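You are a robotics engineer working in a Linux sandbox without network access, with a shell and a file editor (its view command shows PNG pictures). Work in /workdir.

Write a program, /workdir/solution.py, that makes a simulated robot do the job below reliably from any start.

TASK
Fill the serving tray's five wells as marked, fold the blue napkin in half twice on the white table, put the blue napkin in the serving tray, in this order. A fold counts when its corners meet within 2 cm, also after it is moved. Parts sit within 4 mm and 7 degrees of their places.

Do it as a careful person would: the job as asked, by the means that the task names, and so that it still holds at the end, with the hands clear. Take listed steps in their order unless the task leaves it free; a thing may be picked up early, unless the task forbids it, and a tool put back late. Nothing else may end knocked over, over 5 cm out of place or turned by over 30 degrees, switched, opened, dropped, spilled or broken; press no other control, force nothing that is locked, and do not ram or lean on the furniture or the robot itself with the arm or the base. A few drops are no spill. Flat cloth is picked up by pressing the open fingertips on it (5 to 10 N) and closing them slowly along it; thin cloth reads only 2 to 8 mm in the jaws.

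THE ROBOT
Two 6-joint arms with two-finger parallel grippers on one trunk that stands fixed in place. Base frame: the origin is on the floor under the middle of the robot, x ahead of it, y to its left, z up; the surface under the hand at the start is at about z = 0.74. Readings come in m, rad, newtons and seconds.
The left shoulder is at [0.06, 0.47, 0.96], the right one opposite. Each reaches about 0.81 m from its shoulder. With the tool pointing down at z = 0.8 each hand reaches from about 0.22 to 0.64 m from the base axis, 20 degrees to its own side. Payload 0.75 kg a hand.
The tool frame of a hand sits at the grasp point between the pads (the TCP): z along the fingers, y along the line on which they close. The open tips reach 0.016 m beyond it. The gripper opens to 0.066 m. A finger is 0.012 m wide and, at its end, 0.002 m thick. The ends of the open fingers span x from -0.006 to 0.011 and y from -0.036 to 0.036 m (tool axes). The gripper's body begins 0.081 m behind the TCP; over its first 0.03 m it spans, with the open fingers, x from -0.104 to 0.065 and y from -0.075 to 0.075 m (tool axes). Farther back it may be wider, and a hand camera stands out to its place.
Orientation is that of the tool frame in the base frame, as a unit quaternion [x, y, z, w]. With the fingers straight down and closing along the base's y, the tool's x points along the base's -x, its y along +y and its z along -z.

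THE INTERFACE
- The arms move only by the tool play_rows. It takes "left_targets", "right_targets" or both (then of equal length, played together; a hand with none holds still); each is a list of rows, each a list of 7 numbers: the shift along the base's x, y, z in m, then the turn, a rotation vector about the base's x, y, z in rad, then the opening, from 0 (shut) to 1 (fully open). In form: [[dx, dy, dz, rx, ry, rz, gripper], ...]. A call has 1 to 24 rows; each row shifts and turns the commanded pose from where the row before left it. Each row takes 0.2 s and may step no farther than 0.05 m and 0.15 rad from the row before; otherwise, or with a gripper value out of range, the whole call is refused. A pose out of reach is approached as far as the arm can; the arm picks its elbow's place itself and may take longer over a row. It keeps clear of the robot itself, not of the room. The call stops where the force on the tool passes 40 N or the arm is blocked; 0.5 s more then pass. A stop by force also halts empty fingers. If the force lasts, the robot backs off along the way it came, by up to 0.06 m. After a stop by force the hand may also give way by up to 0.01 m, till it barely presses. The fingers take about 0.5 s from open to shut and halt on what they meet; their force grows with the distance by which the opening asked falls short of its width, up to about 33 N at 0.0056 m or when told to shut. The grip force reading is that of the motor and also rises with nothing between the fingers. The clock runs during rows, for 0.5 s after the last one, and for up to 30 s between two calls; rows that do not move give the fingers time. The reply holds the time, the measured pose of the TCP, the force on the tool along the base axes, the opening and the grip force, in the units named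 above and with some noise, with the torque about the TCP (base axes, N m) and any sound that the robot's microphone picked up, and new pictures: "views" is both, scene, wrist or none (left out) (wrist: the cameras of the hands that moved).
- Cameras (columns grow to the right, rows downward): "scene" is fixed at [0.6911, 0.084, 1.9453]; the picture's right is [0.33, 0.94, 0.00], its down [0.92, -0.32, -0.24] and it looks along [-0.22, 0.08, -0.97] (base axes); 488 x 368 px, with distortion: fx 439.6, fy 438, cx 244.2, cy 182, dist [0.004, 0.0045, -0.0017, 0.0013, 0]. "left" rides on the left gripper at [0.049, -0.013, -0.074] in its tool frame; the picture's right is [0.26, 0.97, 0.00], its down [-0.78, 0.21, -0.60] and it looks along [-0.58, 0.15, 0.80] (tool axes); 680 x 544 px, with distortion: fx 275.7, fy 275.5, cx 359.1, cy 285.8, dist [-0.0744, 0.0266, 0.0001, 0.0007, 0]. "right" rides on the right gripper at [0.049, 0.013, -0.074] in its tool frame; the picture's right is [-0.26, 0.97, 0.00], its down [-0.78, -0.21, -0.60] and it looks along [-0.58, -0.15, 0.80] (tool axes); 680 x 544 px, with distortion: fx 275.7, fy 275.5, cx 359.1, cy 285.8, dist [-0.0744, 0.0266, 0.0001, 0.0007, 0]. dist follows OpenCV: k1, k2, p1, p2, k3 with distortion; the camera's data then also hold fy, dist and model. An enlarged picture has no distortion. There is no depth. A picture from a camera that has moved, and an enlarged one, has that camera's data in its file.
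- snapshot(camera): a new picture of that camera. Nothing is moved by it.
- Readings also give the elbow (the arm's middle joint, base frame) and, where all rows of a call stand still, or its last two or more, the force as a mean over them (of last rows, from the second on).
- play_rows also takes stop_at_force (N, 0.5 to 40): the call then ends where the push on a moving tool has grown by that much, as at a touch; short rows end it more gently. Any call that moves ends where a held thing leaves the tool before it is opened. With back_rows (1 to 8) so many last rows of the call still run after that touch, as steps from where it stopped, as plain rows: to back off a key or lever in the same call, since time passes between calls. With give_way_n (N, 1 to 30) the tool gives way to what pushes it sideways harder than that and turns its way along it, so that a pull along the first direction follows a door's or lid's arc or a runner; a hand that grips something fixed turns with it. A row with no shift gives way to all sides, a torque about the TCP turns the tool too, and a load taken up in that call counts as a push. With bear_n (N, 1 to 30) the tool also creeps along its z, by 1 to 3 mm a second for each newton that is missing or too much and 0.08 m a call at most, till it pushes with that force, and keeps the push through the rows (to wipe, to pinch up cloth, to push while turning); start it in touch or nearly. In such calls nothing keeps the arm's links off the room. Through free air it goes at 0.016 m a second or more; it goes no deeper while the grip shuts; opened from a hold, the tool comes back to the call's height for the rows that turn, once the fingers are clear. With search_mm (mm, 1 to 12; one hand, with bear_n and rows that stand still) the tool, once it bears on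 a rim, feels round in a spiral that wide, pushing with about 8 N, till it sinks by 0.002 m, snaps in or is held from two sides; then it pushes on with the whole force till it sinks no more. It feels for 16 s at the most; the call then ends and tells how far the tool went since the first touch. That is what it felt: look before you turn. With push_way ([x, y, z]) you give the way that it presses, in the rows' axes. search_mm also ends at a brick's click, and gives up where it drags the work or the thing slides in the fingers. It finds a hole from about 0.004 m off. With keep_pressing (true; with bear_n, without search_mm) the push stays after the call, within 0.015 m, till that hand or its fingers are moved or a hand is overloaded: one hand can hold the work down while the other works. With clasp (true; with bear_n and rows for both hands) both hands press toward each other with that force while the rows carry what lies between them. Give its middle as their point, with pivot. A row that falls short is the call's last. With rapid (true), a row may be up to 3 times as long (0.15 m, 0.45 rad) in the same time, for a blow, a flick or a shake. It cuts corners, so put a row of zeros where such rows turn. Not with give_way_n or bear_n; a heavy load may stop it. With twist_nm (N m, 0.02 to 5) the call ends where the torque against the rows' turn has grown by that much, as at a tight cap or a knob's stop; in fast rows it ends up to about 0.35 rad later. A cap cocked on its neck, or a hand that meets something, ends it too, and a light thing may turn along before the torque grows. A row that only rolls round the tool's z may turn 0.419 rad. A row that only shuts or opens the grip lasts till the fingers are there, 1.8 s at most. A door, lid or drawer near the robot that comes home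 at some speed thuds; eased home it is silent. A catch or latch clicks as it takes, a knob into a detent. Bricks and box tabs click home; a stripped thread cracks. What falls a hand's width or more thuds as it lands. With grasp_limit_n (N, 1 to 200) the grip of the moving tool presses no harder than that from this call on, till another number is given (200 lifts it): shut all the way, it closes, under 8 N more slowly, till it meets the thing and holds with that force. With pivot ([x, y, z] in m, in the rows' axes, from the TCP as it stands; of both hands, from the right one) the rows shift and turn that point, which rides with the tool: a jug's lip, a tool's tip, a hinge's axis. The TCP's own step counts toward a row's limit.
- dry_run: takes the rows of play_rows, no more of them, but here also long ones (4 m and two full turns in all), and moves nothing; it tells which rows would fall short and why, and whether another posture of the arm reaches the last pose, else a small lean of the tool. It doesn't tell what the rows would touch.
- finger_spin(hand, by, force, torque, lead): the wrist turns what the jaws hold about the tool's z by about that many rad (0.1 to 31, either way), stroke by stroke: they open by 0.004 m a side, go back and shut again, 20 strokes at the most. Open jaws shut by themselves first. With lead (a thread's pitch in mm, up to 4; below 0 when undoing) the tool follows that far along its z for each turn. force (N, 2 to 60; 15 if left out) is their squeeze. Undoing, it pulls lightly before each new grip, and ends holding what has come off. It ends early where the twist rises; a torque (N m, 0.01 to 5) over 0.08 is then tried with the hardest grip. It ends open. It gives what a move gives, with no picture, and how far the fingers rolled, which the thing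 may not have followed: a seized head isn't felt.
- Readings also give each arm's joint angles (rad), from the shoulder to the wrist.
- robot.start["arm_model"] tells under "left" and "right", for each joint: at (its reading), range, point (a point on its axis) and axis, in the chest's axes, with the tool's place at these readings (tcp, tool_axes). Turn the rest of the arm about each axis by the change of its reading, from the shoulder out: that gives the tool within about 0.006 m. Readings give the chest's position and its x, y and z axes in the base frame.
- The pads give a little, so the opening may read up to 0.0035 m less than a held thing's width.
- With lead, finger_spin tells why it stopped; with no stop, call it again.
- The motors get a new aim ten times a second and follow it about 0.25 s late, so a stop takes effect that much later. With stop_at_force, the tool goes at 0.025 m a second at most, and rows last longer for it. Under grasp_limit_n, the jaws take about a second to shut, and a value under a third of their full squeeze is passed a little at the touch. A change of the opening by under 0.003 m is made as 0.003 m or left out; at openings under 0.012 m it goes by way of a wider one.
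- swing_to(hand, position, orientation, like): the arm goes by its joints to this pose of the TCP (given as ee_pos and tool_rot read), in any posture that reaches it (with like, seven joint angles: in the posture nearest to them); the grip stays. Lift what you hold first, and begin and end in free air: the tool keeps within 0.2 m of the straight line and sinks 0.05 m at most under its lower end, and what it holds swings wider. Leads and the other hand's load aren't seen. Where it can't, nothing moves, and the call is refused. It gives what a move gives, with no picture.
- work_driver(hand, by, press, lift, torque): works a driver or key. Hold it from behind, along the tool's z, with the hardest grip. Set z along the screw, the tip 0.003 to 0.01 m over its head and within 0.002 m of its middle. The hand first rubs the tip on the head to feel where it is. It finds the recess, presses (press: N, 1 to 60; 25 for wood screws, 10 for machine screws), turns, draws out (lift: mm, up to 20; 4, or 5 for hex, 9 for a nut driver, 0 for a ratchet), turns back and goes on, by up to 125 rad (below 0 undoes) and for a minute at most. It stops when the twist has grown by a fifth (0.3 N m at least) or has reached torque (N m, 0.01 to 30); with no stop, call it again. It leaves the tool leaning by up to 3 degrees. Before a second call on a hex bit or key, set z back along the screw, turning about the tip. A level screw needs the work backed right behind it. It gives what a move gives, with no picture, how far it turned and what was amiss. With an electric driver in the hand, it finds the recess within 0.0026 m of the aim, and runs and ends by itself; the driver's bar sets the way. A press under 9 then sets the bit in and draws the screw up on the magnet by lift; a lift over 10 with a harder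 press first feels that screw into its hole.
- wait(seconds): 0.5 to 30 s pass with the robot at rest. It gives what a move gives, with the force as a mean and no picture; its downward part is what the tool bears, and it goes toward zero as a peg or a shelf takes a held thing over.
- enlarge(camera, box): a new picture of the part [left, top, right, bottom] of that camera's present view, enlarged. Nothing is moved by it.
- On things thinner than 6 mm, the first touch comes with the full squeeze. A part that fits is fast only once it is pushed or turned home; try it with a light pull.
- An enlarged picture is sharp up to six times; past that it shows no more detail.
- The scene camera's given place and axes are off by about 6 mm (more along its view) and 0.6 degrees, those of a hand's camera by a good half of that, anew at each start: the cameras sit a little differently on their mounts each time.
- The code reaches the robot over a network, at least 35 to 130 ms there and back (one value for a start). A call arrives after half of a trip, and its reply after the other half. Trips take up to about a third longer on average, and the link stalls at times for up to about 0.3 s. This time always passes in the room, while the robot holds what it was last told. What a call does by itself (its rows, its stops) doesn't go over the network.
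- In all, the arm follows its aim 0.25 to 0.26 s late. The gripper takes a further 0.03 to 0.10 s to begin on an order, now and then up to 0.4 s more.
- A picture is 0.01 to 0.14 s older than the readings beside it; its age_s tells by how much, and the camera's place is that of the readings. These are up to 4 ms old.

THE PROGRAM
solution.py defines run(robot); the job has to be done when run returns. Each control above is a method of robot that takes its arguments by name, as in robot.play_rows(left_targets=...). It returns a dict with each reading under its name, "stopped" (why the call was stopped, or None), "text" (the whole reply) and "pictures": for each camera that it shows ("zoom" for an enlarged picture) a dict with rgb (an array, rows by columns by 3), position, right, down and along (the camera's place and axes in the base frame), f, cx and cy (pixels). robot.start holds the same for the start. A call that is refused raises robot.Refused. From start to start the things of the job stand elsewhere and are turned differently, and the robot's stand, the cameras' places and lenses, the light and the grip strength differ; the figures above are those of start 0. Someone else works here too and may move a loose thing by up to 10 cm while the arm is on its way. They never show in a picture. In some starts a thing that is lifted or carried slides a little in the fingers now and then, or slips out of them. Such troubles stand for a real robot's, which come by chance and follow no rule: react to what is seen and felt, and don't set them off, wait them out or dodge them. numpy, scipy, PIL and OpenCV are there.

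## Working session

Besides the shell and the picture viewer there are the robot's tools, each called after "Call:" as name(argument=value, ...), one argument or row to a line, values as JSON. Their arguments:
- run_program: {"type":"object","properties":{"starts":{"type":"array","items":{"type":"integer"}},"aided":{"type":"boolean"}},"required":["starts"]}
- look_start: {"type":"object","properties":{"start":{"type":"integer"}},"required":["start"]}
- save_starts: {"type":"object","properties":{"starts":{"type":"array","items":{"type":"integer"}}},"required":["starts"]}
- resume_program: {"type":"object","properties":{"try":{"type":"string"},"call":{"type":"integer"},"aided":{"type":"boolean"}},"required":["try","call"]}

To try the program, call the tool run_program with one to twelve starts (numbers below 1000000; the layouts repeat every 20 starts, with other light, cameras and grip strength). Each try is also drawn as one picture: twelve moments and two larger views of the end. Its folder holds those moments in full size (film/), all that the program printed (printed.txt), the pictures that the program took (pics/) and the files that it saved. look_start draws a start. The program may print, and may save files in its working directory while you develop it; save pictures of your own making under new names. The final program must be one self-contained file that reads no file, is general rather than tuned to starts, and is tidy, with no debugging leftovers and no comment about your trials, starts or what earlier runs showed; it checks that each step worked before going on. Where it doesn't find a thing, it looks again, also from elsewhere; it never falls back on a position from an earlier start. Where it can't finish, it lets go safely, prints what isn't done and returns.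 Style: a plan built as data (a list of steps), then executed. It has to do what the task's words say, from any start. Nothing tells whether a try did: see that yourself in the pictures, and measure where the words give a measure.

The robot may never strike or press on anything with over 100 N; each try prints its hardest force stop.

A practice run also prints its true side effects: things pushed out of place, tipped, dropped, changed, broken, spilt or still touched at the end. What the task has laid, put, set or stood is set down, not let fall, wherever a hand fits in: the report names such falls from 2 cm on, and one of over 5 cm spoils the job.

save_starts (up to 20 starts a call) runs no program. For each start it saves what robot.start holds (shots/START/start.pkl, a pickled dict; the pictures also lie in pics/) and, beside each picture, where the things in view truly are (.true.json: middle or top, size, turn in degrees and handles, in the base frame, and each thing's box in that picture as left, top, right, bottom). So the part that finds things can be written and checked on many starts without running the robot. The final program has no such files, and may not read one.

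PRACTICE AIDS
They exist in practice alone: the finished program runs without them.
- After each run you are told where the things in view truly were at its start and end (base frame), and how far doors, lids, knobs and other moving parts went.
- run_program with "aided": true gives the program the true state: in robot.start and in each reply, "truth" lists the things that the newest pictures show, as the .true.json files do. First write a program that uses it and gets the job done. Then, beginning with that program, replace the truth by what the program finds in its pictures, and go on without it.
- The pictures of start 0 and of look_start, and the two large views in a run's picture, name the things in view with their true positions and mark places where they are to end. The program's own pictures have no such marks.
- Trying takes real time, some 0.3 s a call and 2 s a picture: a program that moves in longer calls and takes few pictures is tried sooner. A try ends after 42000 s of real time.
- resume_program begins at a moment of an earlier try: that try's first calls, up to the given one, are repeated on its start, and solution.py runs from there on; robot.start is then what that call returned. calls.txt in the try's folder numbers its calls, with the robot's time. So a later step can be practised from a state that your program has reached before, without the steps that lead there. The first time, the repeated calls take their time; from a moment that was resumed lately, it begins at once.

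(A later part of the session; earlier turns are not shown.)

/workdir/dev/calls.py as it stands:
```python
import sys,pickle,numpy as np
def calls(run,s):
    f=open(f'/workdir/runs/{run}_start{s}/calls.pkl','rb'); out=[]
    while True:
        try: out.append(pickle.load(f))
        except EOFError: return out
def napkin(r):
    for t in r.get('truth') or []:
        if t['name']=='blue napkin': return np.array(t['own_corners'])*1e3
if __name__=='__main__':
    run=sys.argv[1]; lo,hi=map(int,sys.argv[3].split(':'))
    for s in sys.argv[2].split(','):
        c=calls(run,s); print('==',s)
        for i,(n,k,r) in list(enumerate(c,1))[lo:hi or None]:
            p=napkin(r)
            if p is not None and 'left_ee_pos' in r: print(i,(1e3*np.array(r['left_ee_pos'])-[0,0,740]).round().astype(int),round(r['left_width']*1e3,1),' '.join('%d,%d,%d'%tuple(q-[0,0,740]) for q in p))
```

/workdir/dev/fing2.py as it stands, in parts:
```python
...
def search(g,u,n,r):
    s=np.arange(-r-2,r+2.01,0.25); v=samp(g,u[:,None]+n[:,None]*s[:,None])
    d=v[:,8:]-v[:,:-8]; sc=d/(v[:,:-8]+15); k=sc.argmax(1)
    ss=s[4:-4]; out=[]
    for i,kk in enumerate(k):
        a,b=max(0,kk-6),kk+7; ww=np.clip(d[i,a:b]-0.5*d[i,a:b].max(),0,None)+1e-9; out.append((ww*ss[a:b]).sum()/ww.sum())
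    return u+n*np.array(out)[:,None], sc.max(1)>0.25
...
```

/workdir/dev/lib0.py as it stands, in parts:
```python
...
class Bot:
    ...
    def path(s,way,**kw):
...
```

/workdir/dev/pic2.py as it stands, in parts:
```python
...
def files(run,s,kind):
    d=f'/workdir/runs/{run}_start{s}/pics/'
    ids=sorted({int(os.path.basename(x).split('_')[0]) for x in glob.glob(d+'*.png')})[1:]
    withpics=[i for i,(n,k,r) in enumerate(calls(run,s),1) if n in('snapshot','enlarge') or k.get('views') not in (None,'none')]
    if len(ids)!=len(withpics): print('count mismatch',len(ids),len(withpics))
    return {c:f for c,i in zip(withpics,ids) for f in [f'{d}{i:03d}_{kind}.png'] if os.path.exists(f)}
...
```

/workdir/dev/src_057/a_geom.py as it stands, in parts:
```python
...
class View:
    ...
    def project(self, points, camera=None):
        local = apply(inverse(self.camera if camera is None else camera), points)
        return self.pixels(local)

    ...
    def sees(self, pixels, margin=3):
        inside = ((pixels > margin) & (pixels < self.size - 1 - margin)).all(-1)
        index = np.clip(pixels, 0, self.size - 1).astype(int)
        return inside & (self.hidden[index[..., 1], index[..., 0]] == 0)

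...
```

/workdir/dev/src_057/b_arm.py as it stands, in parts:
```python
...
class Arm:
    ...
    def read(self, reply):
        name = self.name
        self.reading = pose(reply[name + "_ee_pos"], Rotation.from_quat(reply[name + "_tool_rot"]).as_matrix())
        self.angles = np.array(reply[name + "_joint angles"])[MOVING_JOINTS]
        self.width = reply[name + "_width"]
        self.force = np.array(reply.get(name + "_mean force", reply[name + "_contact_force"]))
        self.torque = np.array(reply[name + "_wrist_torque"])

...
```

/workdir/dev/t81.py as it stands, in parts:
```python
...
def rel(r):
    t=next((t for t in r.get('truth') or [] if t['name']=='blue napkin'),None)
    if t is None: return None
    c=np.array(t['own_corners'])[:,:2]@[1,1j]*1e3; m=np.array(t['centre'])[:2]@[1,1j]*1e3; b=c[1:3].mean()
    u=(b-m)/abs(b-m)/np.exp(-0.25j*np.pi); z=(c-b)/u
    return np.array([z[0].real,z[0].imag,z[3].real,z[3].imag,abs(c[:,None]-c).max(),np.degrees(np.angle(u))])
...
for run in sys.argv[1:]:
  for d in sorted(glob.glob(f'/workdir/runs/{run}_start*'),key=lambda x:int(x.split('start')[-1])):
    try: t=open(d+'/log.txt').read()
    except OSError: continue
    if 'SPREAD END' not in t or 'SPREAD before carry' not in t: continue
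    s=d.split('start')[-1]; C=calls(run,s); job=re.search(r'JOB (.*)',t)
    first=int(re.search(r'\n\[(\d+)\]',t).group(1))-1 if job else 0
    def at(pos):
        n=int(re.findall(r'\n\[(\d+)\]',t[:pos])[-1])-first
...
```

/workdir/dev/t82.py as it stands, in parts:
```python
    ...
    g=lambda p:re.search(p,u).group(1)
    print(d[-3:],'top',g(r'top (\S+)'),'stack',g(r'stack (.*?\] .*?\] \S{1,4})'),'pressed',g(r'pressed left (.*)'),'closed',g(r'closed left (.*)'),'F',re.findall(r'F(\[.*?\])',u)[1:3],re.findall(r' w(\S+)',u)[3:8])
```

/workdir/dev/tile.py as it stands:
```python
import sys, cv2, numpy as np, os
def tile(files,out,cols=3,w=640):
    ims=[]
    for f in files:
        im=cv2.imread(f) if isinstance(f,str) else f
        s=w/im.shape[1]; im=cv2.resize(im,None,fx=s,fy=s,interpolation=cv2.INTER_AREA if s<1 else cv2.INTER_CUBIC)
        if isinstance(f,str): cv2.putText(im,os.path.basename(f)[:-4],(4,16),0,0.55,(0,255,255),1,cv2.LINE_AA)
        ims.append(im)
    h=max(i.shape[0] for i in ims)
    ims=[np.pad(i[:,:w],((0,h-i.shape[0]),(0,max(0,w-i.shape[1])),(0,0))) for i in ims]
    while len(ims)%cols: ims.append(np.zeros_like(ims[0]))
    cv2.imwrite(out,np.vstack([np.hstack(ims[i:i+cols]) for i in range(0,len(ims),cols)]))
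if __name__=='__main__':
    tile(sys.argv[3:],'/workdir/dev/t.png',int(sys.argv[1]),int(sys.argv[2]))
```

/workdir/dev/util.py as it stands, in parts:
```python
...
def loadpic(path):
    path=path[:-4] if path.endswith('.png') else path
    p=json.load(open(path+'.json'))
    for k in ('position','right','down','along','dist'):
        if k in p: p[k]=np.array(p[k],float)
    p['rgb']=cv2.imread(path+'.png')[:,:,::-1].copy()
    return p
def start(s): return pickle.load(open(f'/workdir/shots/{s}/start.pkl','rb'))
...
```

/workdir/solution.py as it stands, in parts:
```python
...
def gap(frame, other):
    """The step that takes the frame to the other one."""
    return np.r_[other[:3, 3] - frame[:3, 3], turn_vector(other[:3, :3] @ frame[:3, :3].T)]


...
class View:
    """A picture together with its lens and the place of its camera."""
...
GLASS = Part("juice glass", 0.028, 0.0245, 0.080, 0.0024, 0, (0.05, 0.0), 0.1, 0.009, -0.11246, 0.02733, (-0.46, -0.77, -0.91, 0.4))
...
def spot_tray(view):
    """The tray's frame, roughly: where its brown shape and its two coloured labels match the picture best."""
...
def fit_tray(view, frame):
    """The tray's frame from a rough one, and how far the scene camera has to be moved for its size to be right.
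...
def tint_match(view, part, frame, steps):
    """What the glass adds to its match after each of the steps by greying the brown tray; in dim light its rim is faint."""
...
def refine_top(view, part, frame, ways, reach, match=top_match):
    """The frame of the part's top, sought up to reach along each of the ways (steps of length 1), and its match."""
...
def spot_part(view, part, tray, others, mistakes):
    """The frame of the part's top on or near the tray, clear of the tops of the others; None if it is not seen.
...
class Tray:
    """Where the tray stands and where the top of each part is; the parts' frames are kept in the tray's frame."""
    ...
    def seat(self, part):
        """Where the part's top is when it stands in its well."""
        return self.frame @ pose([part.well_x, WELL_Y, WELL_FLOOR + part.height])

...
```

```bash
cd /workdir; cat > dev/t95.py <<'E'
import re,glob,sys,numpy as np,collections
E=collections.defaultdict(list); S=collections.defaultdict(list); H=collections.defaultdict(list)
for d in sorted(glob.glob('/workdir/runs/0[45]*_start*')):
    try: t=open(d+'/log.txt').read()
    except OSError: continue
    if 'JOB' in t or 'STEP stand the juice' not in t: continue
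    a=t.index('STEP stand the butter')
    for p in ('butter pot','dip pot','salt shaker','pepper shaker','juice glass'):
        m=re.search(r'seated\? %s (\S+) \[(.*?)\]'%p,t[:a])
        if m: E[p].append((float(m.group(1)),round(float(np.hypot(*map(float,m.group(2).split()))),1),d[14:]))
        if 'STEP lay the napkin' in t:
            m=re.search(r'seated\? %s (\S+) \[(.*?)\]'%p,t[t.index('STEP lay the napkin'):])
            if m: S[p].append((float(m.group(1)),round(float(np.hypot(*map(float,m.group(2).split()))),1),d[14:]))
for p in E:
    print(p,'EMPTY',len(E[p]),sorted(E[p])[::-1][:10]); print(p,'SEATED',len(S[p]),sorted(S[p])[:10])
E
python3 dev/t95.py; grep "spotted juice" runs/05*/log.txt | awk '{print $7}' | sort -n | head -20 | tr '\n' ' '; cat dev/t93.py
```

```text
butter pot EMPTY 88 [(0.1, 7.9, '056_start207'), (0.1, 6.0, '058_start234'), (0.02, 8.8, '050_start63'), (0.02, 8.8, '043_start63'), (0.02, 8.3, '056_start208'), (0.02, 8.1, '054_start133'), (0.01, 9.7, '057_start215'), (0.01, 8.7, '050_start110'), (0.01, 8.5, '058_start230'), (0.01, 8.5, '054_start131')]
butter pot SEATED 67 [(0.09, 8.6, '054_start125'), (0.54, 1.0, '043_start74'), (0.58, 1.3, '057_start219'), (0.59, 1.4, '058_start233'), (0.6, 0.7, '043_start77'), (0.6, 1.3, '057_start218'), (0.6, 1.9, '056_start210'), (0.62, 0.1, '043_start71'), (0.62, 0.6, '058_start238'), (0.62, 0.8, '058_start231')]
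dip pot EMPTY 88 [(0.1, 7.0, '059_start287'), (0.1, 5.6, '056_start207'), (0.1, 4.8, '058_start234'), (0.09, 6.2, '059_start267'), (0.08, 11.3, '050_start111'), (0.08, 11.2, '057_start221'), (0.08, 9.9, '054_start127'), (0.08, 8.5, '059_start307'), (0.08, 8.1, '054_start147'), (0.08, 7.1, '054_start154')]
dip pot SEATED 67 [(0.46, 1.2, '054_start131'), (0.51, 1.0, '056_start200'), (0.56, 0.5, '057_start218'), (0.56, 1.0, '058_start238'), (0.56, 1.6, '056_start210'), (0.57, 1.3, '058_start230'), (0.58, 1.0, '058_start233'), (0.59, 0.8, '054_start130'), (0.62, 0.4, '056_start206'), (0.63, 1.2, '043_start65')]
salt shaker EMPTY 88 [(0.33, 6.4, '054_start134'), (0.25, 5.7, '057_start221'), (0.25, 1.6, '059_start227'), (0.25, 1.6, '058_start227'), (0.22, 6.9, '057_start219'), (0.21, 6.2, '057_start217'), (0.2, 6.1, '043_start71'), (0.17, 7.5, '057_start220'), (0.17, 2.9, '043_start65'), (0.17, 2.2, '058_start231')]
salt shaker SEATED 67 [(0.02, 6.1, '054_start154'), (0.5, 1.5, '054_start130'), (0.57, 0.9, '043_start67'), (0.59, 0.9, '059_start267'), (0.6, 2.0, '056_start207'), (0.61, 2.1, '058_start234'), (0.62, 1.0, '059_start254'), (0.63, 1.8, '059_start287'), (0.64, 0.4, '059_start274'), (0.64, 1.2, '059_start327')]
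pepper shaker EMPTY 88 [(0.28, 4.6, '057_start221'), (0.27, 3.3, '059_start227'), (0.27, 3.3, '058_start227'), (0.17, 10.0, '056_start207'), (0.17, 6.4, '056_start205'), (0.15, 7.2, '053_start69'), (0.15, 3.3, '043_start65'), (0.14, 10.9, '057_start222'), (0.13, 11.5, '056_start209'), (0.13, 6.1, '056_start201')]
pepper shaker SEATED 67 [(0.02, 3.3, '043_start63'), (0.34, 4.2, '043_start77'), (0.44, 2.4, '054_start130'), (0.51, 1.9, '043_start65'), (0.52, 1.2, '057_start220'), (0.54, 1.1, '058_start231'), (0.55, 2.7, '057_start219'), (0.56, 1.6, '056_start210'), (0.56, 2.3, '043_start71'), (0.57, 1.3, '058_start234')]
juice glass EMPTY 88 [(0.41, 2.4, '059_start274'), (0.38, 3.5, '059_start347'), (0.37, 2.8, '054_start134'), (0.36, 5.1, '057_start214'), (0.33, 8.6, '059_start267'), (0.32, 7.7, '043_start60'), (0.32, 1.3, '059_start247'), (0.28, 6.1, '059_start236'), (0.28, 6.1, '058_start236'), (0.27, 5.9, '056_start207')]
juice glass SEATED 67 [(0.3, 7.5, '058_start236'), (0.36, 2.1, '056_start200'), (0.39, 2.0, '043_start60'), (0.4, 1.0, '043_start63'), (0.43, 1.8, '043_start68'), (0.45, 0.4, '043_start62'), (0.45, 0.8, '054_start131'), (0.45, 1.3, '054_start130'), (0.45, 2.3, '057_start218'), (0.46, 0.4, '057_start216')]
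0.0 0.03 0.07 0.08 0.08 0.09 0.1 0.1 0.1 0.1 0.1 0.1 0.1 0.1 0.1 0.11 0.12 0.12 0.12 0.12 """the glass search on the tray pictures in which it lies"""
import sys,runpy,pickle,os,time,glob,re; sys.path.insert(0,'dev')
import numpy as np
from util import loadpic
from pic2 import files
from calls import calls
M=runpy.run_path('solution.py'); globals().update({k:v for k,v in M.items() if not k.startswith('__')})
N=[]; spot_part.__globals__['note']=lambda *a:N.append(a)
for d in sorted(glob.glob('runs/0[45]*_start*/printed.txt')):
    if 'glass has fallen' not in open(d).read(): continue
    run,s=d.split('/')[1].split('_start'); C=calls(run,s); Z=files(run,s,'zoom'); S=files(run,s,'scene'); n=0
    for c,f in Z.items():
        t=next((t for t in C[c-1][2].get('truth') or [] if t['name']=='juice glass'),None)
        if t is None or t['tilt']<45 or c-1 not in S or n>=2: continue
        n+=1; view=View(loadpic(f)); found=fit_tray(view,spot_tray(View(loadpic(S[c-1]))))
        if not found: continue
        tray=found[0]; view.camera[:3,3]+=found[1]; tops={}
        for part in PARTS:
            N.clear(); top=spot_part(view,part,tray,tops,[])
            if top is not None: tops[part]=top
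        print(run,s,c,t['tilt'],top is not None and (lies(top),ints(axis_points(GLASS,top)[1]-t['centre'])),[float(n[4]) for n in N if n[0]=='spotted'])
```

```bash
cd /workdir; cat > dev/t96.py <<'E'
"""glass well: empty against seated, match and tint"""
import sys,runpy,pickle,os,time,glob,re; sys.path.insert(0,'dev')
import numpy as np
from util import loadpic
from pic2 import files
from calls import calls
M=runpy.run_path('solution.py'); globals().update({k:v for k,v in M.items() if not k.startswith('__')})
spot_part.__globals__['note']=lambda *a:None
rows=[]
for d in sorted(glob.glob('runs/05[4-9]_start*/log.txt')):
    t=open(d).read()
    if 'JOB' in t or 'STEP stand the juice' not in t: continue
    run,s=d.split('/')[1].split('_start')
    try: C=calls(run,s); Z=files(run,s,'zoom'); S=files(run,s,'scene')
    except Exception as e: continue
    done=set()
    for c,f in sorted(Z.items()):
        if c-1 not in S: continue
        tr={t['name']:t for t in C[c-1][2].get('truth') or []}
        if 'juice glass' not in tr or 'butter pot' not in tr: continue
        seated=abs(tr['juice glass']['centre'][2]-0.798)<0.003
        if seated in done: continue
        view=View(loadpic(f)); found=fit_tray(view,spot_tray(View(loadpic(S[c-1]))))
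        if not found: continue
        done.add(seated)
        T=Tray(); T.frame=found[0]; view.camera[:3,3]+=found[1]
        top,match=refine_top(view,GLASS,T.seat(GLASS),np.eye(6)[:2],0.006)
        tint=tint_match(view,GLASS,top,np.zeros((1,6)))[0]
        rows.append((seated,round(float(match),2),round(float(tint),2),round(float(match+tint),2),round(1e3*np.linalg.norm(gap(T.seat(GLASS),top)[:2]),1),run,s))
for k in (False,True):
    r=sorted([x for x in rows if x[0]==k],key=lambda x:x[3],reverse=not k)
    print(k,len(r)); [print('  ',x[1:]) for x in r[:14]]
    print('tints',np.percentile([x[2] for x in r],[0,10,50,90,100]))
E
time python3 dev/t96.py
```

```text
False 0Traceback (most recent call last):
  File "/workdir/dev/t96.py", line 33, in <module>
    print('tints',np.percentile([x[2] for x in r],[0,10,50,90,100]))
                  ~~~~~~~~~~~~~^^^^^^^^^^^^^^^^^^^^^^^^^^^^^^^^^^^^
    return _quantile_unchecked(
        a, q, axis, out, overwrite_input, method, keepdims, weights)
    return _ureduce(a,
                    func=_quantile_ureduce_func,
    ...<5 lines>...
                    overwrite_input=overwrite_input,
                    method=method)
    r = func(a, **kwargs)
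    result = _quantile(arr,
                       quantiles=q,
    ...<2 lines>...
                       out=out,
                       weights=wgt)
    slices_having_nans = np.isnan(arr[-1, ...])
                                  ~~~^^^^^^^^^
IndexError: index -1 is out of bounds for axis 0 with size 0

real	0m2.977s
user	0m2.745s
sys	0m0.217s
```

```bash
cd /workdir; cat dev/pic2.py; ls runs/059_start274 runs/059_start274/pics | head -50; python3 - <<'E'
import sys; sys.path.insert(0,'dev')
from calls import *
C=calls('059',274)
for i,(n,k,r) in enumerate(C[:8],1): print(i,n,[t['name'] for t in r.get('truth') or []])
E
df -h /workdir | tail -1
```

```text
"""usage: pic2.py COLS WIDTH run:starts:kind:call,call ... (pictures by my call number, nearest at or after)"""
import sys, glob, os, cv2, numpy as np; sys.path.insert(0,'/workdir/dev')
from tile import tile
from calls import calls
def files(run,s,kind):
    d=f'/workdir/runs/{run}_start{s}/pics/'
    ids=sorted({int(os.path.basename(x).split('_')[0]) for x in glob.glob(d+'*.png')})[1:]
    withpics=[i for i,(n,k,r) in enumerate(calls(run,s),1) if n in('snapshot','enlarge') or k.get('views') not in (None,'none')]
    if len(ids)!=len(withpics): print('count mismatch',len(ids),len(withpics))
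    return {c:f for c,i in zip(withpics,ids) for f in [f'{d}{i:03d}_{kind}.png'] if os.path.exists(f)}
if __name__=='__main__':
    ims=[]
    for a in sys.argv[3:]:
        run,starts,kind,idx=a.split(':')
        for s in starts.split(','):
            fs=files(run,s,kind)
            for i in map(int,idx.split(',')):
                c=min(x for x in fs if x>=i) if i>=0 else sorted(fs)[i]
                im=cv2.LUT(cv2.imread(fs[c]),((np.arange(256)/255)**0.8*255).astype('uint8')); cv2.putText(im,f's{s} {c} {kind}',(4,24),0,0.8*im.shape[1]/680,(0,255,255),2,cv2.LINE_AA); ims.append(im)
    tile(ims,'/workdir/dev/t.png',int(sys.argv[1]),int(sys.argv[2]))
runs/059_start274:
calls.pkl
calls.txt
ck_0.pkl
ck_125.pkl
ck_144.pkl
ck_155.pkl
ck_18.pkl
ck_183.pkl
ck_199.pkl
ck_200.pkl
ck_201.pkl
ck_30.pkl
ck_5.pkl
film
film.png
kept.pkl
log.txt
pics
printed.txt
solution.py
start.pkl

runs/059_start274/pics:
000_left.json
000_left.png
000_right.json
000_right.png
000_scene.json
000_scene.png
002_scene.json
002_scene.png
003_zoom.json
003_zoom.png
004_left.json
004_left.png
005_left.json
005_left.png
007_left.json
007_left.png
009_left.json
009_left.png
011_left.json
011_left.png
012_left.json
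012_left.png
014_left.json
014_left.png
015_left.json
015_left.png
1 play_rows ['serving tray', 'juice glass', 'green dip pot', 'yellow butter pot', 'white salt shaker', 'black pepper shaker', 'blue napkin', 'white table', 'serving tray', 'yellow screw cap', 'red screw cap', 'white dripper', 'white dripper', 'dripper stand', 'sauce caddy']
2 snapshot ['serving tray', 'juice glass', 'green dip pot', 'yellow butter pot', 'white salt shaker', 'black pepper shaker', 'blue napkin', 'white table', 'serving tray', 'yellow screw cap', 'red screw cap', 'white dripper', 'white dripper', 'dripper stand', 'sauce caddy']
3 enlarge ['serving tray', 'juice glass', 'green dip pot', 'yellow butter pot', 'white salt shaker', 'black pepper shaker', 'blue napkin', 'white table', 'serving tray', 'yellow screw cap', 'red screw cap', 'white dripper', 'white dripper', 'dripper stand', 'sauce caddy']
4 play_rows ['serving tray', 'juice glass', 'green dip pot', 'yellow butter pot', 'white salt shaker', 'black pepper shaker', 'blue napkin', 'white table', 'serving tray', 'yellow screw cap', 'red screw cap', 'white dripper', 'white dripper', 'dripper stand', 'sauce caddy']
5 play_rows ['serving tray', 'juice glass', 'green dip pot', 'yellow butter pot', 'white salt shaker', 'black pepper shaker', 'blue napkin', 'white table', 'serving tray', 'yellow screw cap', 'red screw cap', 'white dripper', 'white dripper', 'dripper stand', 'sauce caddy']
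6 play_rows ['serving tray', 'juice glass', 'green dip pot', 'yellow butter pot', 'white salt shaker', 'black pepper shaker', 'blue napkin', 'white table', 'serving tray', 'yellow screw cap', 'blue screw cap', 'red screw cap', 'white dripper', 'white dripper', 'white dripper', 'green screw cap']
7 play_rows ['serving tray', 'juice glass', 'green dip pot', 'yellow butter pot', 'white salt shaker', 'black pepper shaker', 'blue napkin', 'white table', 'serving tray', 'yellow screw cap', 'blue screw cap', 'red screw cap', 'white dripper', 'white dripper', 'white dripper', 'green screw cap']
8 play_rows ['serving tray', 'juice glass', 'green dip pot', 'yellow butter pot', 'white salt shaker', 'black pepper shaker', 'blue napkin', 'white table', 'serving tray', 'yellow screw cap', 'blue screw cap', 'red screw cap', 'white dripper', 'white dripper', 'white dripper', 'green screw cap']
/dev/vda        252G   21G   61G  26% /
```

```bash
cd /workdir; sed -i "s/'butter pot' not in tr/'yellow butter pot' not in tr/" dev/t96.py; time python3 dev/t96.py
```

```text
False 60
   (0.33, 0.02, 0.34, np.float64(8.6), '059', '267')
   (0.41, -0.12, 0.29, np.float64(2.4), '059', '274')
   (0.27, 0.01, 0.28, np.float64(5.9), '056', '207')
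   (0.38, -0.11, 0.26, np.float64(3.5), '059', '347')
   (0.25, -0.01, 0.23, np.float64(5.2), '059', '287')
   (0.37, -0.15, 0.22, np.float64(2.8), '054', '134')
   (0.32, -0.12, 0.21, np.float64(1.3), '059', '247')
   (0.36, -0.16, 0.2, np.float64(5.2), '057', '214')
   (0.23, -0.03, 0.19, np.float64(6.4), '059', '307')
   (0.21, -0.03, 0.17, np.float64(6.8), '059', '327')
   (0.22, -0.08, 0.15, np.float64(3.3), '059', '254')
   (0.28, -0.14, 0.14, np.float64(6.1), '058', '236')
   (0.28, -0.14, 0.14, np.float64(6.1), '059', '236')
   (0.23, -0.1, 0.13, np.float64(3.3), '054', '154')
tints [-0.2 -0.2 -0.1 -0.   0. ]
True 58
   (0.0, -0.23, -0.23, np.float64(11.4), '057', '218')
   (0.0, -0.17, -0.17, np.float64(11.4), '056', '209')
   (0.0, -0.13, -0.13, np.float64(11.4), '057', '222')
   (0.0, -0.13, -0.13, np.float64(11.4), '058', '228')
   (0.0, -0.12, -0.12, np.float64(11.4), '057', '213')
   (0.0, -0.11, -0.11, np.float64(11.4), '054', '123')
   (0.0, -0.11, -0.11, np.float64(11.4), '057', '221')
   (0.0, -0.11, -0.11, np.float64(11.4), '058', '230')
   (0.0, -0.11, -0.11, np.float64(11.4), '059', '4')
   (0.0, -0.1, -0.1, np.float64(11.4), '054', '130')
   (0.0, -0.1, -0.1, np.float64(11.4), '056', '201')
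   (0.0, -0.1, -0.1, np.float64(11.4), '056', '203')
   (0.0, -0.1, -0.1, np.float64(11.4), '056', '210')
   (0.0, -0.1, -0.1, np.float64(11.4), '058', '232')
tints [-0.2 -0.1 -0.   0.1  0.2]
real	2m12.034s
user	2m10.248s
sys	0m0.765s
```

```bash
cd /workdir; python3 - <<'E'
s=open('dev/t96.py').read()
s=s.replace("        done.add(seated)\n","")
s=s.replace("        tint=tint_match","        if match==0 or not view.sees(view.project(T.seat(GLASS)[:3,3][None]))[0]: continue\n        done.add(seated)\n        tint=tint_match")
s=s.replace("if seated in done: continue","if seated in done or not seated: continue").replace("for k in (False,True)","for k in (True,)")
open('dev/t96.py','w').write(s)
E
time python3 dev/t96.py
```

```text
True 58
   (0.17, -0.04, 0.13, np.float64(6.6), '057', '219')
   (0.32, -0.09, 0.23, np.float64(4.3), '056', '200')
   (0.45, -0.0, 0.45, np.float64(0.6), '054', '131')
   (0.41, 0.09, 0.5, np.float64(2.2), '054', '147')
   (0.42, 0.08, 0.5, np.float64(1.6), '057', '215')
   (0.45, 0.07, 0.51, np.float64(2.3), '057', '218')
   (0.44, 0.09, 0.53, np.float64(2.6), '054', '127')
   (0.47, 0.08, 0.56, np.float64(1.3), '056', '201')
   (0.48, 0.1, 0.58, np.float64(1.0), '058', '238')
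   (0.51, 0.07, 0.58, np.float64(1.2), '058', '239')
   (0.45, 0.15, 0.6, np.float64(1.4), '054', '130')
   (0.46, 0.15, 0.61, np.float64(0.4), '057', '216')
   (0.46, 0.15, 0.61, np.float64(1.4), '057', '226')
   (0.46, 0.15, 0.61, np.float64(1.0), '058', '229')
tints [-0.1  0.1  0.1  0.2  0.2]
real	5m18.155s
user	5m12.475s
sys	0m1.385s
```

```bash
cd /workdir; cat > dev/t97.py <<'E'
"""all transports: every nip's width and the rest state before it, then the shift"""
import re,glob,sys; sys.path.insert(0,'dev')
exec(open('dev/t81.py').read().split('rows=[]')[0])
out=[]
for run in sys.argv[1:]:
  for d in sorted(glob.glob(f'/workdir/runs/{run}_start*'),key=lambda x:int(x.split('start')[-1])):
    try: t=open(d+'/log.txt').read()
    except OSError: continue
    if 'SPREAD END' not in t or 'SPREAD before carry' not in t or 'JOB' in t: continue
    s=d.split('start')[-1]; C=calls(run,s)
    def at(pos):
        n=int(re.findall(r'\n\[(\d+)\]',t[:pos])[-1])
        return next(x for x in (rel(C[i][2]) for i in range(n-1,len(C))) if x is not None)
    try:
        P=[m.start() for m in re.finditer('SPREAD before carry',t)]; R=[at(p) for p in P]; E=at(t.rindex('SPREAD END'))
    except Exception: continue
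    W=[re.search(r'closed left (\[.*?\]).*WIDTH (\S+)',t[p:]) for p in P]
    ST=[re.search(r'stack \[(.*?)\] \[(.*?)\] (\S+)',t[p:]) for p in P]
    TOP=[re.search(r'top (\S+)',t[p:]).group(1) for p in P]
    I=lambda a:' '.join('%3d'%round(v) for v in a)
    out.append((float(W[-1].group(2)),f"{run} {s:>3} L{int(s)%20:<2} shift {I((E-R[-1])[:4])} end {I(E[:5])} | "+' | '.join(f"{I(r[:4])} w{w.group(2)} top{tp[2:]} {st.group(2)} yaw{float(st.group(3)):.0f}" for r,w,st,tp in zip(R,W,ST,TOP))))
for w,l in sorted(out): print('%4.1f'%w,l)
E
python3 dev/t97.py 049 050 051 052 053 054 055 056 057 058 059
```

```text
 2.4 057 219 L19 shift   5   9   4   3 end  20  17   5  -5  37 |  15   9   1  -8 w2.4 top767 189, 180 yaw4
 3.5 058 233 L13 shift   4  11   3  11 end   8  -7  -3  -8  11 |   0 -25  -8 -23 w3.2 top766 188, 190 yaw17 |   2 -20  -6 -19 w3.5 top765 185, 186 yaw16 |   3 -19  -7 -19 w3.2 top765 185, 185 yaw16 |   3 -19  -6 -19 w3.2 top765 185, 184 yaw16 |   4 -18  -6 -19 w3.5 top765 185, 184 yaw15
 3.9 057 213 L13 shift   6  17   4  16 end   9  -7  -2  -8  13 |   3 -24  -6 -24 w3.9 top766 187, 188 yaw15
 6.9 056 209 L9  shift   7  16   6  15 end  13  16   1  15  21 |   5   0  -5   0 w6.9 top765 187, 189 yaw15
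 7.4 057 214 L14 shift  -3  92   7  17 end   3  92   2  15  93 |   6   0  -5  -1 w7.4 top769 191, 181 yaw17
 7.6 056 203 L3  shift   5  13   6  14 end   8  11  -2   9  14 |   3  -2  -8  -4 w7.6 top77 191, 185 yaw9
 8.1 057 221 L1  shift   7  18   6  18 end  10  16   1  15  21 |   3  -2  -5  -3 w8.1 top767 189, 184 yaw13
 8.4 056 210 L10 shift   3  15   4  15 end   1   9  -8  10  14 |  -2  -6 -11  -5 w8.4 top765 189, 182 yaw23
 8.7 059 327 L7  shift  11  20   1   2 end  23  13  -1  -9  33 |  10 -12  -2 -11 w9.1 top763 188, 183 yaw9 |  10 -12  -2 -11 w9.5 top761 188, 182 yaw8 |  13  -7  -2 -11 w8.7 top76 191, 184 yaw7
 8.8 056 208 L8  shift  10  24   1   6 end  15   6  -6 -13  29 |   5 -18  -6 -19 w8.8 top765 187, 187 yaw11
 8.8 057 218 L18 shift   0   5  -1   4 end   6   2  -6  -2  13 |   6  -3  -5  -7 w8.8 top764 184, 183 yaw5
 9.0 054 122 L2  shift   2   9   0  -1 end   3   3  -5  -8  14 |   1  -7  -5  -8 w9.0 top769 188, 185 yaw9
 9.2 059 236 L16 shift  -1  18  -2  19 end   4  30  -6  24  30 |   5   0  -4  -3 w3.8 top774 188, 180 yaw15 |   4   8  -5   3 w8.6 top77 184, 187 yaw11 |   5  12  -4   5 w9.2 top769 183, 187 yaw8
 9.8 056 206 L6  shift   2   9   2   3 end   0 -23 -12 -23  34 |  -2 -32 -14 -26 w9.8 top763 188, 192 yaw3
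 9.9 058 231 L11 shift   3  13   2  12 end   5   6  -5   6  10 |   3  -7  -7  -7 w8.5 top766 188, 184 yaw18 |   3  -7  -7  -6 w9.2 top766 185, 182 yaw17 |   2  -7  -7  -6 w9.9 top766 184, 182 yaw16
 9.9 058 238 L18 shift   4  19   0  10 end  13   9  -3   1  18 |   9 -10  -3  -9 w9.9 top763 187, 181 yaw12
10.0 059 307 L7  shift   2  18  -3  12 end  13   8  -4   2  18 |  12 -10  -1 -11 w10.0 top761 189, 182 yaw12
10.1 058 239 L19 shift  -1   6  -1   7 end   2   3  -5   4   8 |   3  -3  -4  -3 w10.1 top766 186, 183 yaw7
10.2 054 127 L7  shift   5   6   4   7 end   7   3  -3   3  10 |   3  -3  -7  -4 w10.2 top769 186, 186 yaw8
10.3 056 205 L5  shift   5  21  -1  11 end  13   8  -6   1  21 |   8 -13  -6 -10 w10.3 top766 189, 185 yaw17
10.4 054 125 L5  shift   3  19   0  16 end   8   3  -8  -2  16 |   5 -16  -8 -18 w10.4 top763 187, 186 yaw11
10.4 059   4 L4  shift   0   7  -1   6 end   7   3  -5   0  12 |   7  -4  -4  -6 w10.4 top766 188, 180 yaw6
10.4 059 274 L14 shift   1  10  -1   8 end  10   5  -2   2  13 |   9  -5  -1  -6 w10.4 top766 186, 179 yaw7
10.5 054 123 L3  shift  -4  12  -3  10 end   5   9  -7   5  12 |   9  -3  -4  -5 w10.5 top767 188, 183 yaw11
10.5 054 134 L14 shift  -1  13  -3  11 end   1   4 -10   3  11 |   2  -8  -7  -8 w10.5 top766 187, 181 yaw15
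10.5 057 226 L6  shift   3   7   3   6 end  10   3 -10   0  20 |   7  -4 -13  -6 w10.5 top765 189, 182 yaw5
10.5 058 232 L12 shift   4   9   2   8 end  13   8   0   5  16 |   9  -2  -2  -3 w10.5 top766 188, 186 yaw6
10.6 054 131 L11 shift   0  13  -1  11 end   6   7  -6   6  12 |   7  -5  -5  -6 w10.6 top765 187, 178 yaw19
10.6 054 154 L14 shift   1   7   2   9 end   9   6   0   6  12 |   8  -2  -2  -3 w10.6 top767 188, 180 yaw7
10.6 059 254 L14 shift   4   9   6  12 end  14  10   3  11  18 |   9   1  -3  -1 w10.6 top766 187, 182 yaw9
10.6 059 267 L7  shift   3  11  -1   7 end  10   7  -3   2  14 |   7  -4  -2  -5 w10.6 top766 188, 184 yaw6
10.7 056 201 L1  shift   1   7   1   7 end   9   4  -1   2  11 |   8  -3  -2  -5 w10.7 top766 189, 185 yaw7
10.7 058 234 L14 shift  -3  11  -2  10 end   7   5  -3   5  10 |  10  -6  -2  -5 w10.7 top774 188, 184 yaw17
10.7 058 235 L15 shift   0  13   1  14 end   0   4 -11   5  12 |   0  -9 -12  -9 w10.7 top766 186, 183 yaw22
10.7 059  81 L1  shift   6  21   0  13 end  12   6  -5  -2  18 |   6 -15  -5 -15 w10.7 top763 187, 181 yaw21
10.8 058 227 L7  shift   4  13   5  15 end  11  11   0  11  16 |   7  -1  -5  -4 w10.8 top765 188, 184 yaw7
10.8 058 230 L10 shift  -2   8  -2  10 end   5   3  -7   3  12 |   7  -6  -5  -7 w10.8 top764 189, 182 yaw18
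10.8 059 227 L7  shift   0   6  -2   6 end   2   2  -6   1   8 |   2  -4  -3  -5 w10.8 top767 187, 183 yaw9
10.8 059 347 L7  shift   2  14   0  10 end   3   3  -9   0  12 |   1 -10  -9 -10 w10.8 top765 188, 181 yaw16
10.9 054 130 L10 shift   1  13  -2  10 end   8   4  -5   0  14 |   7  -9  -3  -9 w10.9 top764 187, 183 yaw17
10.9 054 133 L13 shift  -2   8  -1   7 end   8   6  -2   4  11 |  10  -2  -1  -3 w10.9 top765 188, 180 yaw14
10.9 056 200 L0  shift  -1  12   0  12 end   4   1  -7   3  11 |   6 -11  -6 -10 w10.9 top764 186, 179 yaw16
10.9 056 207 L7  shift   1   9   2   9 end   6   3  -7   1  13 |   6  -6  -9  -7 w10.9 top765 188, 185 yaw3
10.9 056 211 L11 shift   1   7   3   9 end   7   3  -1   3   9 |   6  -4  -4  -5 w10.9 top766 188, 183 yaw12
10.9 057 217 L17 shift   1   6   2   7 end   0   0 -11   1  12 |  -1  -6 -14  -6 w10.9 top766 190, 185 yaw23
10.9 057 222 L2  shift   0  16  -2  13 end   2   1  -7   0   9 |   2 -15  -5 -13 w10.9 top767 187, 184 yaw12
11.0 054 136 L16 shift  -2  11  -3  10 end   4   2  -8   1  12 |   6  -9  -5 -10 w11.0 top767 188, 181 yaw19
11.0 056 204 L4  shift   3  14   3  12 end  11   4  -4   2  15 |   8  -9  -8  -9 w11.0 top763 188, 183 yaw14
11.0 057 220 L0  shift   0  13   2  13 end  -1   2  -8   3   9 |  -1 -11 -10 -10 w11.0 top766 189, 185 yaw18
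11.1 058 228 L8  shift   2  12   2  11 end  -1  -2  -9   0   9 |  -4 -14 -10 -11 w11.1 top764 186, 183 yaw18
11.1 059 287 L7  shift   2  10   5  10 end   3   2  -5   3   8 |   1  -8 -10  -7 w11.1 top766 188, 182 yaw15
11.2 056 202 L2  shift   2  17  -1  15 end  10   5  -3   3  13 |   9 -12  -2 -12 w11.2 top761 187, 180 yaw20
11.2 057 212 L12 shift   2  10   4  12 end   4   3  -4   4   8 |   2  -7  -7  -8 w11.2 top766 187, 185 yaw17
11.2 058 229 L9  shift   4  12   2  10 end   6   4  -6   1  11 |   2  -8  -8  -9 w11.2 top763 188, 183 yaw15
11.6 058 236 L16 shift -37   7  -1   8 end -29  -2  -5  -1  29 |   8  -9  -4  -9 w11.6 top764 190, 181 yaw21
```

```bash
cd /workdir; sed -n '/STEP take the folded/,/STEP lay the napkin/p' runs/059_start236/log.txt | grep -v bearings | cut -c1-230
```

```text
STEP take the folded napkin's open corner 137
[138] t=262.1 (408) | r [ 238.5 -499.6 1000.2] e[-0.7 -0.1  0.9] F[5. 1. 3.] w20.0 
[141] t=266.9 (421) | r [ 462.7 -131.3  850.9] e[0.8 3.7 0.5] F[-8. -6.  1.] w61.0 
[142] t=268.3 (425) | r [ 463.8 -133.4  767.3] e[ 3.1  2.5 -0.1] F[2. 2. 3.] w61.0 
[143] t=270.8 (433) | r [ 461.1 -136.   760.1] e[ 0.4 -0.1 -7.3] F[-2. -3.  6.] w60.2 
    pressed right [-1.4 -1.2  4.1] [-0.4  0.4  0.2]
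AT pinned tip off [-4, 4, 4] corners from goal [[155, 39, 1], [152, -327, 1], [151, -332, 1], [142, 35, 2]] top 0.757 w 1.9
[144] t=272.7 (440) | l [380.   36.8 776.4] e[ 0.2  0.7 -0.4] F[ 1. -2.  4.] w54.8 
AT open tip off [1, 1, 0] corners from goal [[155, 39, 1], [152, -327, 1], [151, -332, 1], [143, 35, 2]] top 0.763 w 54.8
[145] t=276.6 (454) | l [482.8  45.4 776.2] e[-3.6 -2.4 -0.4] F[-7.  5.  4.] w54.8 
AT slid tip off [-3, -3, 0] corners from goal [[49, 28, 4], [44, -336, 1], [44, -340, 1], [37, 25, 5]] top 0.762 w 54.8
[146] t=279.4 (465) | l [486.8  50.6 775.9] e[ 2.7  1.9 -0.6] F[-8.  4.  4.] w54.8 
AT round tip off [3, 1, -1] corners from goal [[50, 27, 6], [44, -336, 1], [44, -340, 1], [39, 24, 9]] top 0.755 w 54.8
[147] t=281.4 (474) | l [483.1  60.6 763. ] e[ 0.4 -1.6  1.5] F[ 0. -1.  3.] w2.2 
AT shut tip off [0, -1, 6] corners from goal [[46, 24, 23], [44, -336, 1], [44, -340, 1], [35, 21, 24]] top 0.767 w 2.2
[148] t=282.9 (479) | r [ 463.  -133.5  858.1] e[1.8 2.  3.6] F[-2. -2. -5.] w60.2 
STEP fold the napkin in half again 148
[149] t=286.8 (494) | r [ 237.6 -497.  1000.8] e[-1.6  2.5  1.6] F[6. 1. 4.] w60.2 
    held [44, 29, -11]
[152] t=288.4 (501) | r [ 239.7 -498.6  998.9] e[ 0.3  1.  -0.4] F[-5.  2. -3.] w60.2 
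AT seen tip off [-44, -28, 9] corners from goal [[2, -3, 23], [2, -363, 1], [1, -367, 2], [-8, -7, 23]] top 0.766 w 2.2
[155] t=293.2 (520) | r [325.3  43.9 842.7] e[-2.6  1.9  3.2] F[-1. -8.  2.] w51.0 
[156] t=294.5 (526) | r [355.8  56.3 775.1] e[-1.1 -2.3  0.6] F[-2. -9.  5.] w51.0 
[157] t=297.3 (541) | r [356.7  61.7 761. ] e[ -0.5   3.2 -13.7] F[-4. -9.  7.] w51.0 
    pressed right [-0.9  1.4  2. ] [ 0.1  0.1 -0.1]
[158] t=300.6 (563) | r [370.7  51.9 761.8] e[-2.  14.7  1.6] F[2. 9. 7.] w3.5 
    closed right [-2.4 16.   3.9] [ 1.7 -0.9  1.2] WIDTH 3.5
    NAPKIN closed [[522, 85, 761], [521, -264, 741], [520, -268, 741], [513, 79, 762]] 0.765 0.49 d03 d12 d01 d23 d02 d13 11 4 350 348 354 344
    hands 50 [-109, 5, -1] [-108.  -36.  -18.] [-79.  25. 100.]
[159] t=302.0 (571) | r [380.   30.1 783.7] e[ 4.8 -9.2 -9.9] F[ 3.  9. -6.] w1.9 
    test lift 1.9
[160] t=303.3 (578) | r [377.7  30.3 794.3] e[ 4.3 -9.4 -9.5] F[-1. -2. -6.] w1.9 | l [481.8  62.9 795. ] e[-0.5  0.5 -5.5] F[ 6. -5. -6.] w2.2 
    hands 52 [-102, -18, -4] [-114.  -37.  -12.] [-61.  29.  83.]
[161] t=305.7 (591) | r [378.1 126.6 929.8] e[ 5.5 -9.4 -5.2] F[ -6. -17.  -1.] w1.9 | l [482.7 157.7 938.2] e[ 0.2  1.  -2.2] F[ 9. -4. -2.] w2.2 
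    hands 59 [-101, -15, -11] [-129.  -53.   -1.] [-39.  52.  58.]
AT drawn tip off [-58, 224, 186] corners from goal [[-10, 249, 196], [0, 4, 1], [-1, 0, 1], [-19, 240, 202]] top 0.943 w 2.2
    yaw 5.677870574006829 1.3742147073127835
[164] t=309.0 (606) | r [400.  -22.5 811.7] e[  4.3 -11.2  -9. ] F[ 5.  8. -5.] w1.9 | l [504.5  25.3 817.6] e[-2.7  1.5 -2.7] F[-8.  5.  3.] w2.2 
    hands 61 [-103, -33, -9] [-123.  -35.    5.] [-70.  20.  84.]
AT half tip off [-48, 90, 66] corners from goal [[-5, 120, 74], [0, 4, 1], [-1, 0, 1], [-11, 110, 81]] top 0.822 w 2.2
    end slid -2
[166] t=311.4 (620) | r [405.6 -65.8 767.6] e[ 4.4 -3.5 -0.5] F[2. 2. 4.] w1.9 | l [513.3 -29.3 766. ] e[0.8 0.9 1.5] F[-10.   9.   4.] w2.2 
    hands 54 [-106, -21, -2] [-128.  -34.   13.] [-112.   16.  125.]
AT laid tip off [-44, 35, 14] corners from goal [[2, 58, 30], [1, 2, 1], [0, -2, 1], [-7, 51, 32]] top 0.773 w 2.2
[167] t=312.8 (629) | r [418.7 -85.6 764.3] e[-0.1 -2.  -4. ] F[ 5.  8. -5.] w43.7 
    NAPKIN opened [[554, -7, 771], [562, -60, 741], [562, -64, 741], [546, -15, 773]] 0.774 0.26 d03 d12 d01 d23 d02 d13 11 4 61 61 65 57
[168] t=314.6 (639) | r [422.1 -91.2 841. ] e[ 3.8 -7.5 -7.1] F[ 0.  1. -5.] w43.7 
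[169] t=318.0 (654) | r [ 244.8 -509.9  995. ] e[ 5.3 -9.9 -4.1] F[-2.  2. -5.] w43.7 
[170] t=319.4 (662) | l [517.4 -46.6 782.2] e[ 1.3 -0.5  0.1] F[-10.  10.   4.] w45.9 
    NAPKIN opened [[568, -60, 742], [563, -59, 741], [563, -63, 742], [560, -65, 742]] 0.774 0.26 d03 d12 d01 d23 d02 d13 9 4 5 4 6 7
[171] t=321.6 (664) | l [521.3 -89.1 858.7] e[ 1.7  0.8 -1.6] F[ 0. -0. -5.] w45.9 
SPREAD left off 10 [[5, 0, 2], [0, 2, 1], [0, -2, 2], [-3, -4, 2]] at [571, -68] top 0.774 0.26
[172] t=323.6 (665) | l [483.4 158.2 935.8] e[ 0.9  1.4 -4.4] F[ 8. -4. -2.] w45.9 
[173] t=327.1 (667) | l [ 356.9  253.6 1001.1] e[-2.6  3.   2.1] F[-3.  3. -3.] w45.9 
[174] t=331.0 (670) | l [238.  560.9 997.8] e[-1.9  1.1 -1.2] F[-3. -3. -3.] w45.9 | r [ 241.  -501.5  998. ] e[ 1.5 -1.7 -1.2] F[ 4. -2.  2.] w43.7 
    square [189, 179]
STEP lay the napkin in the tray 176
```

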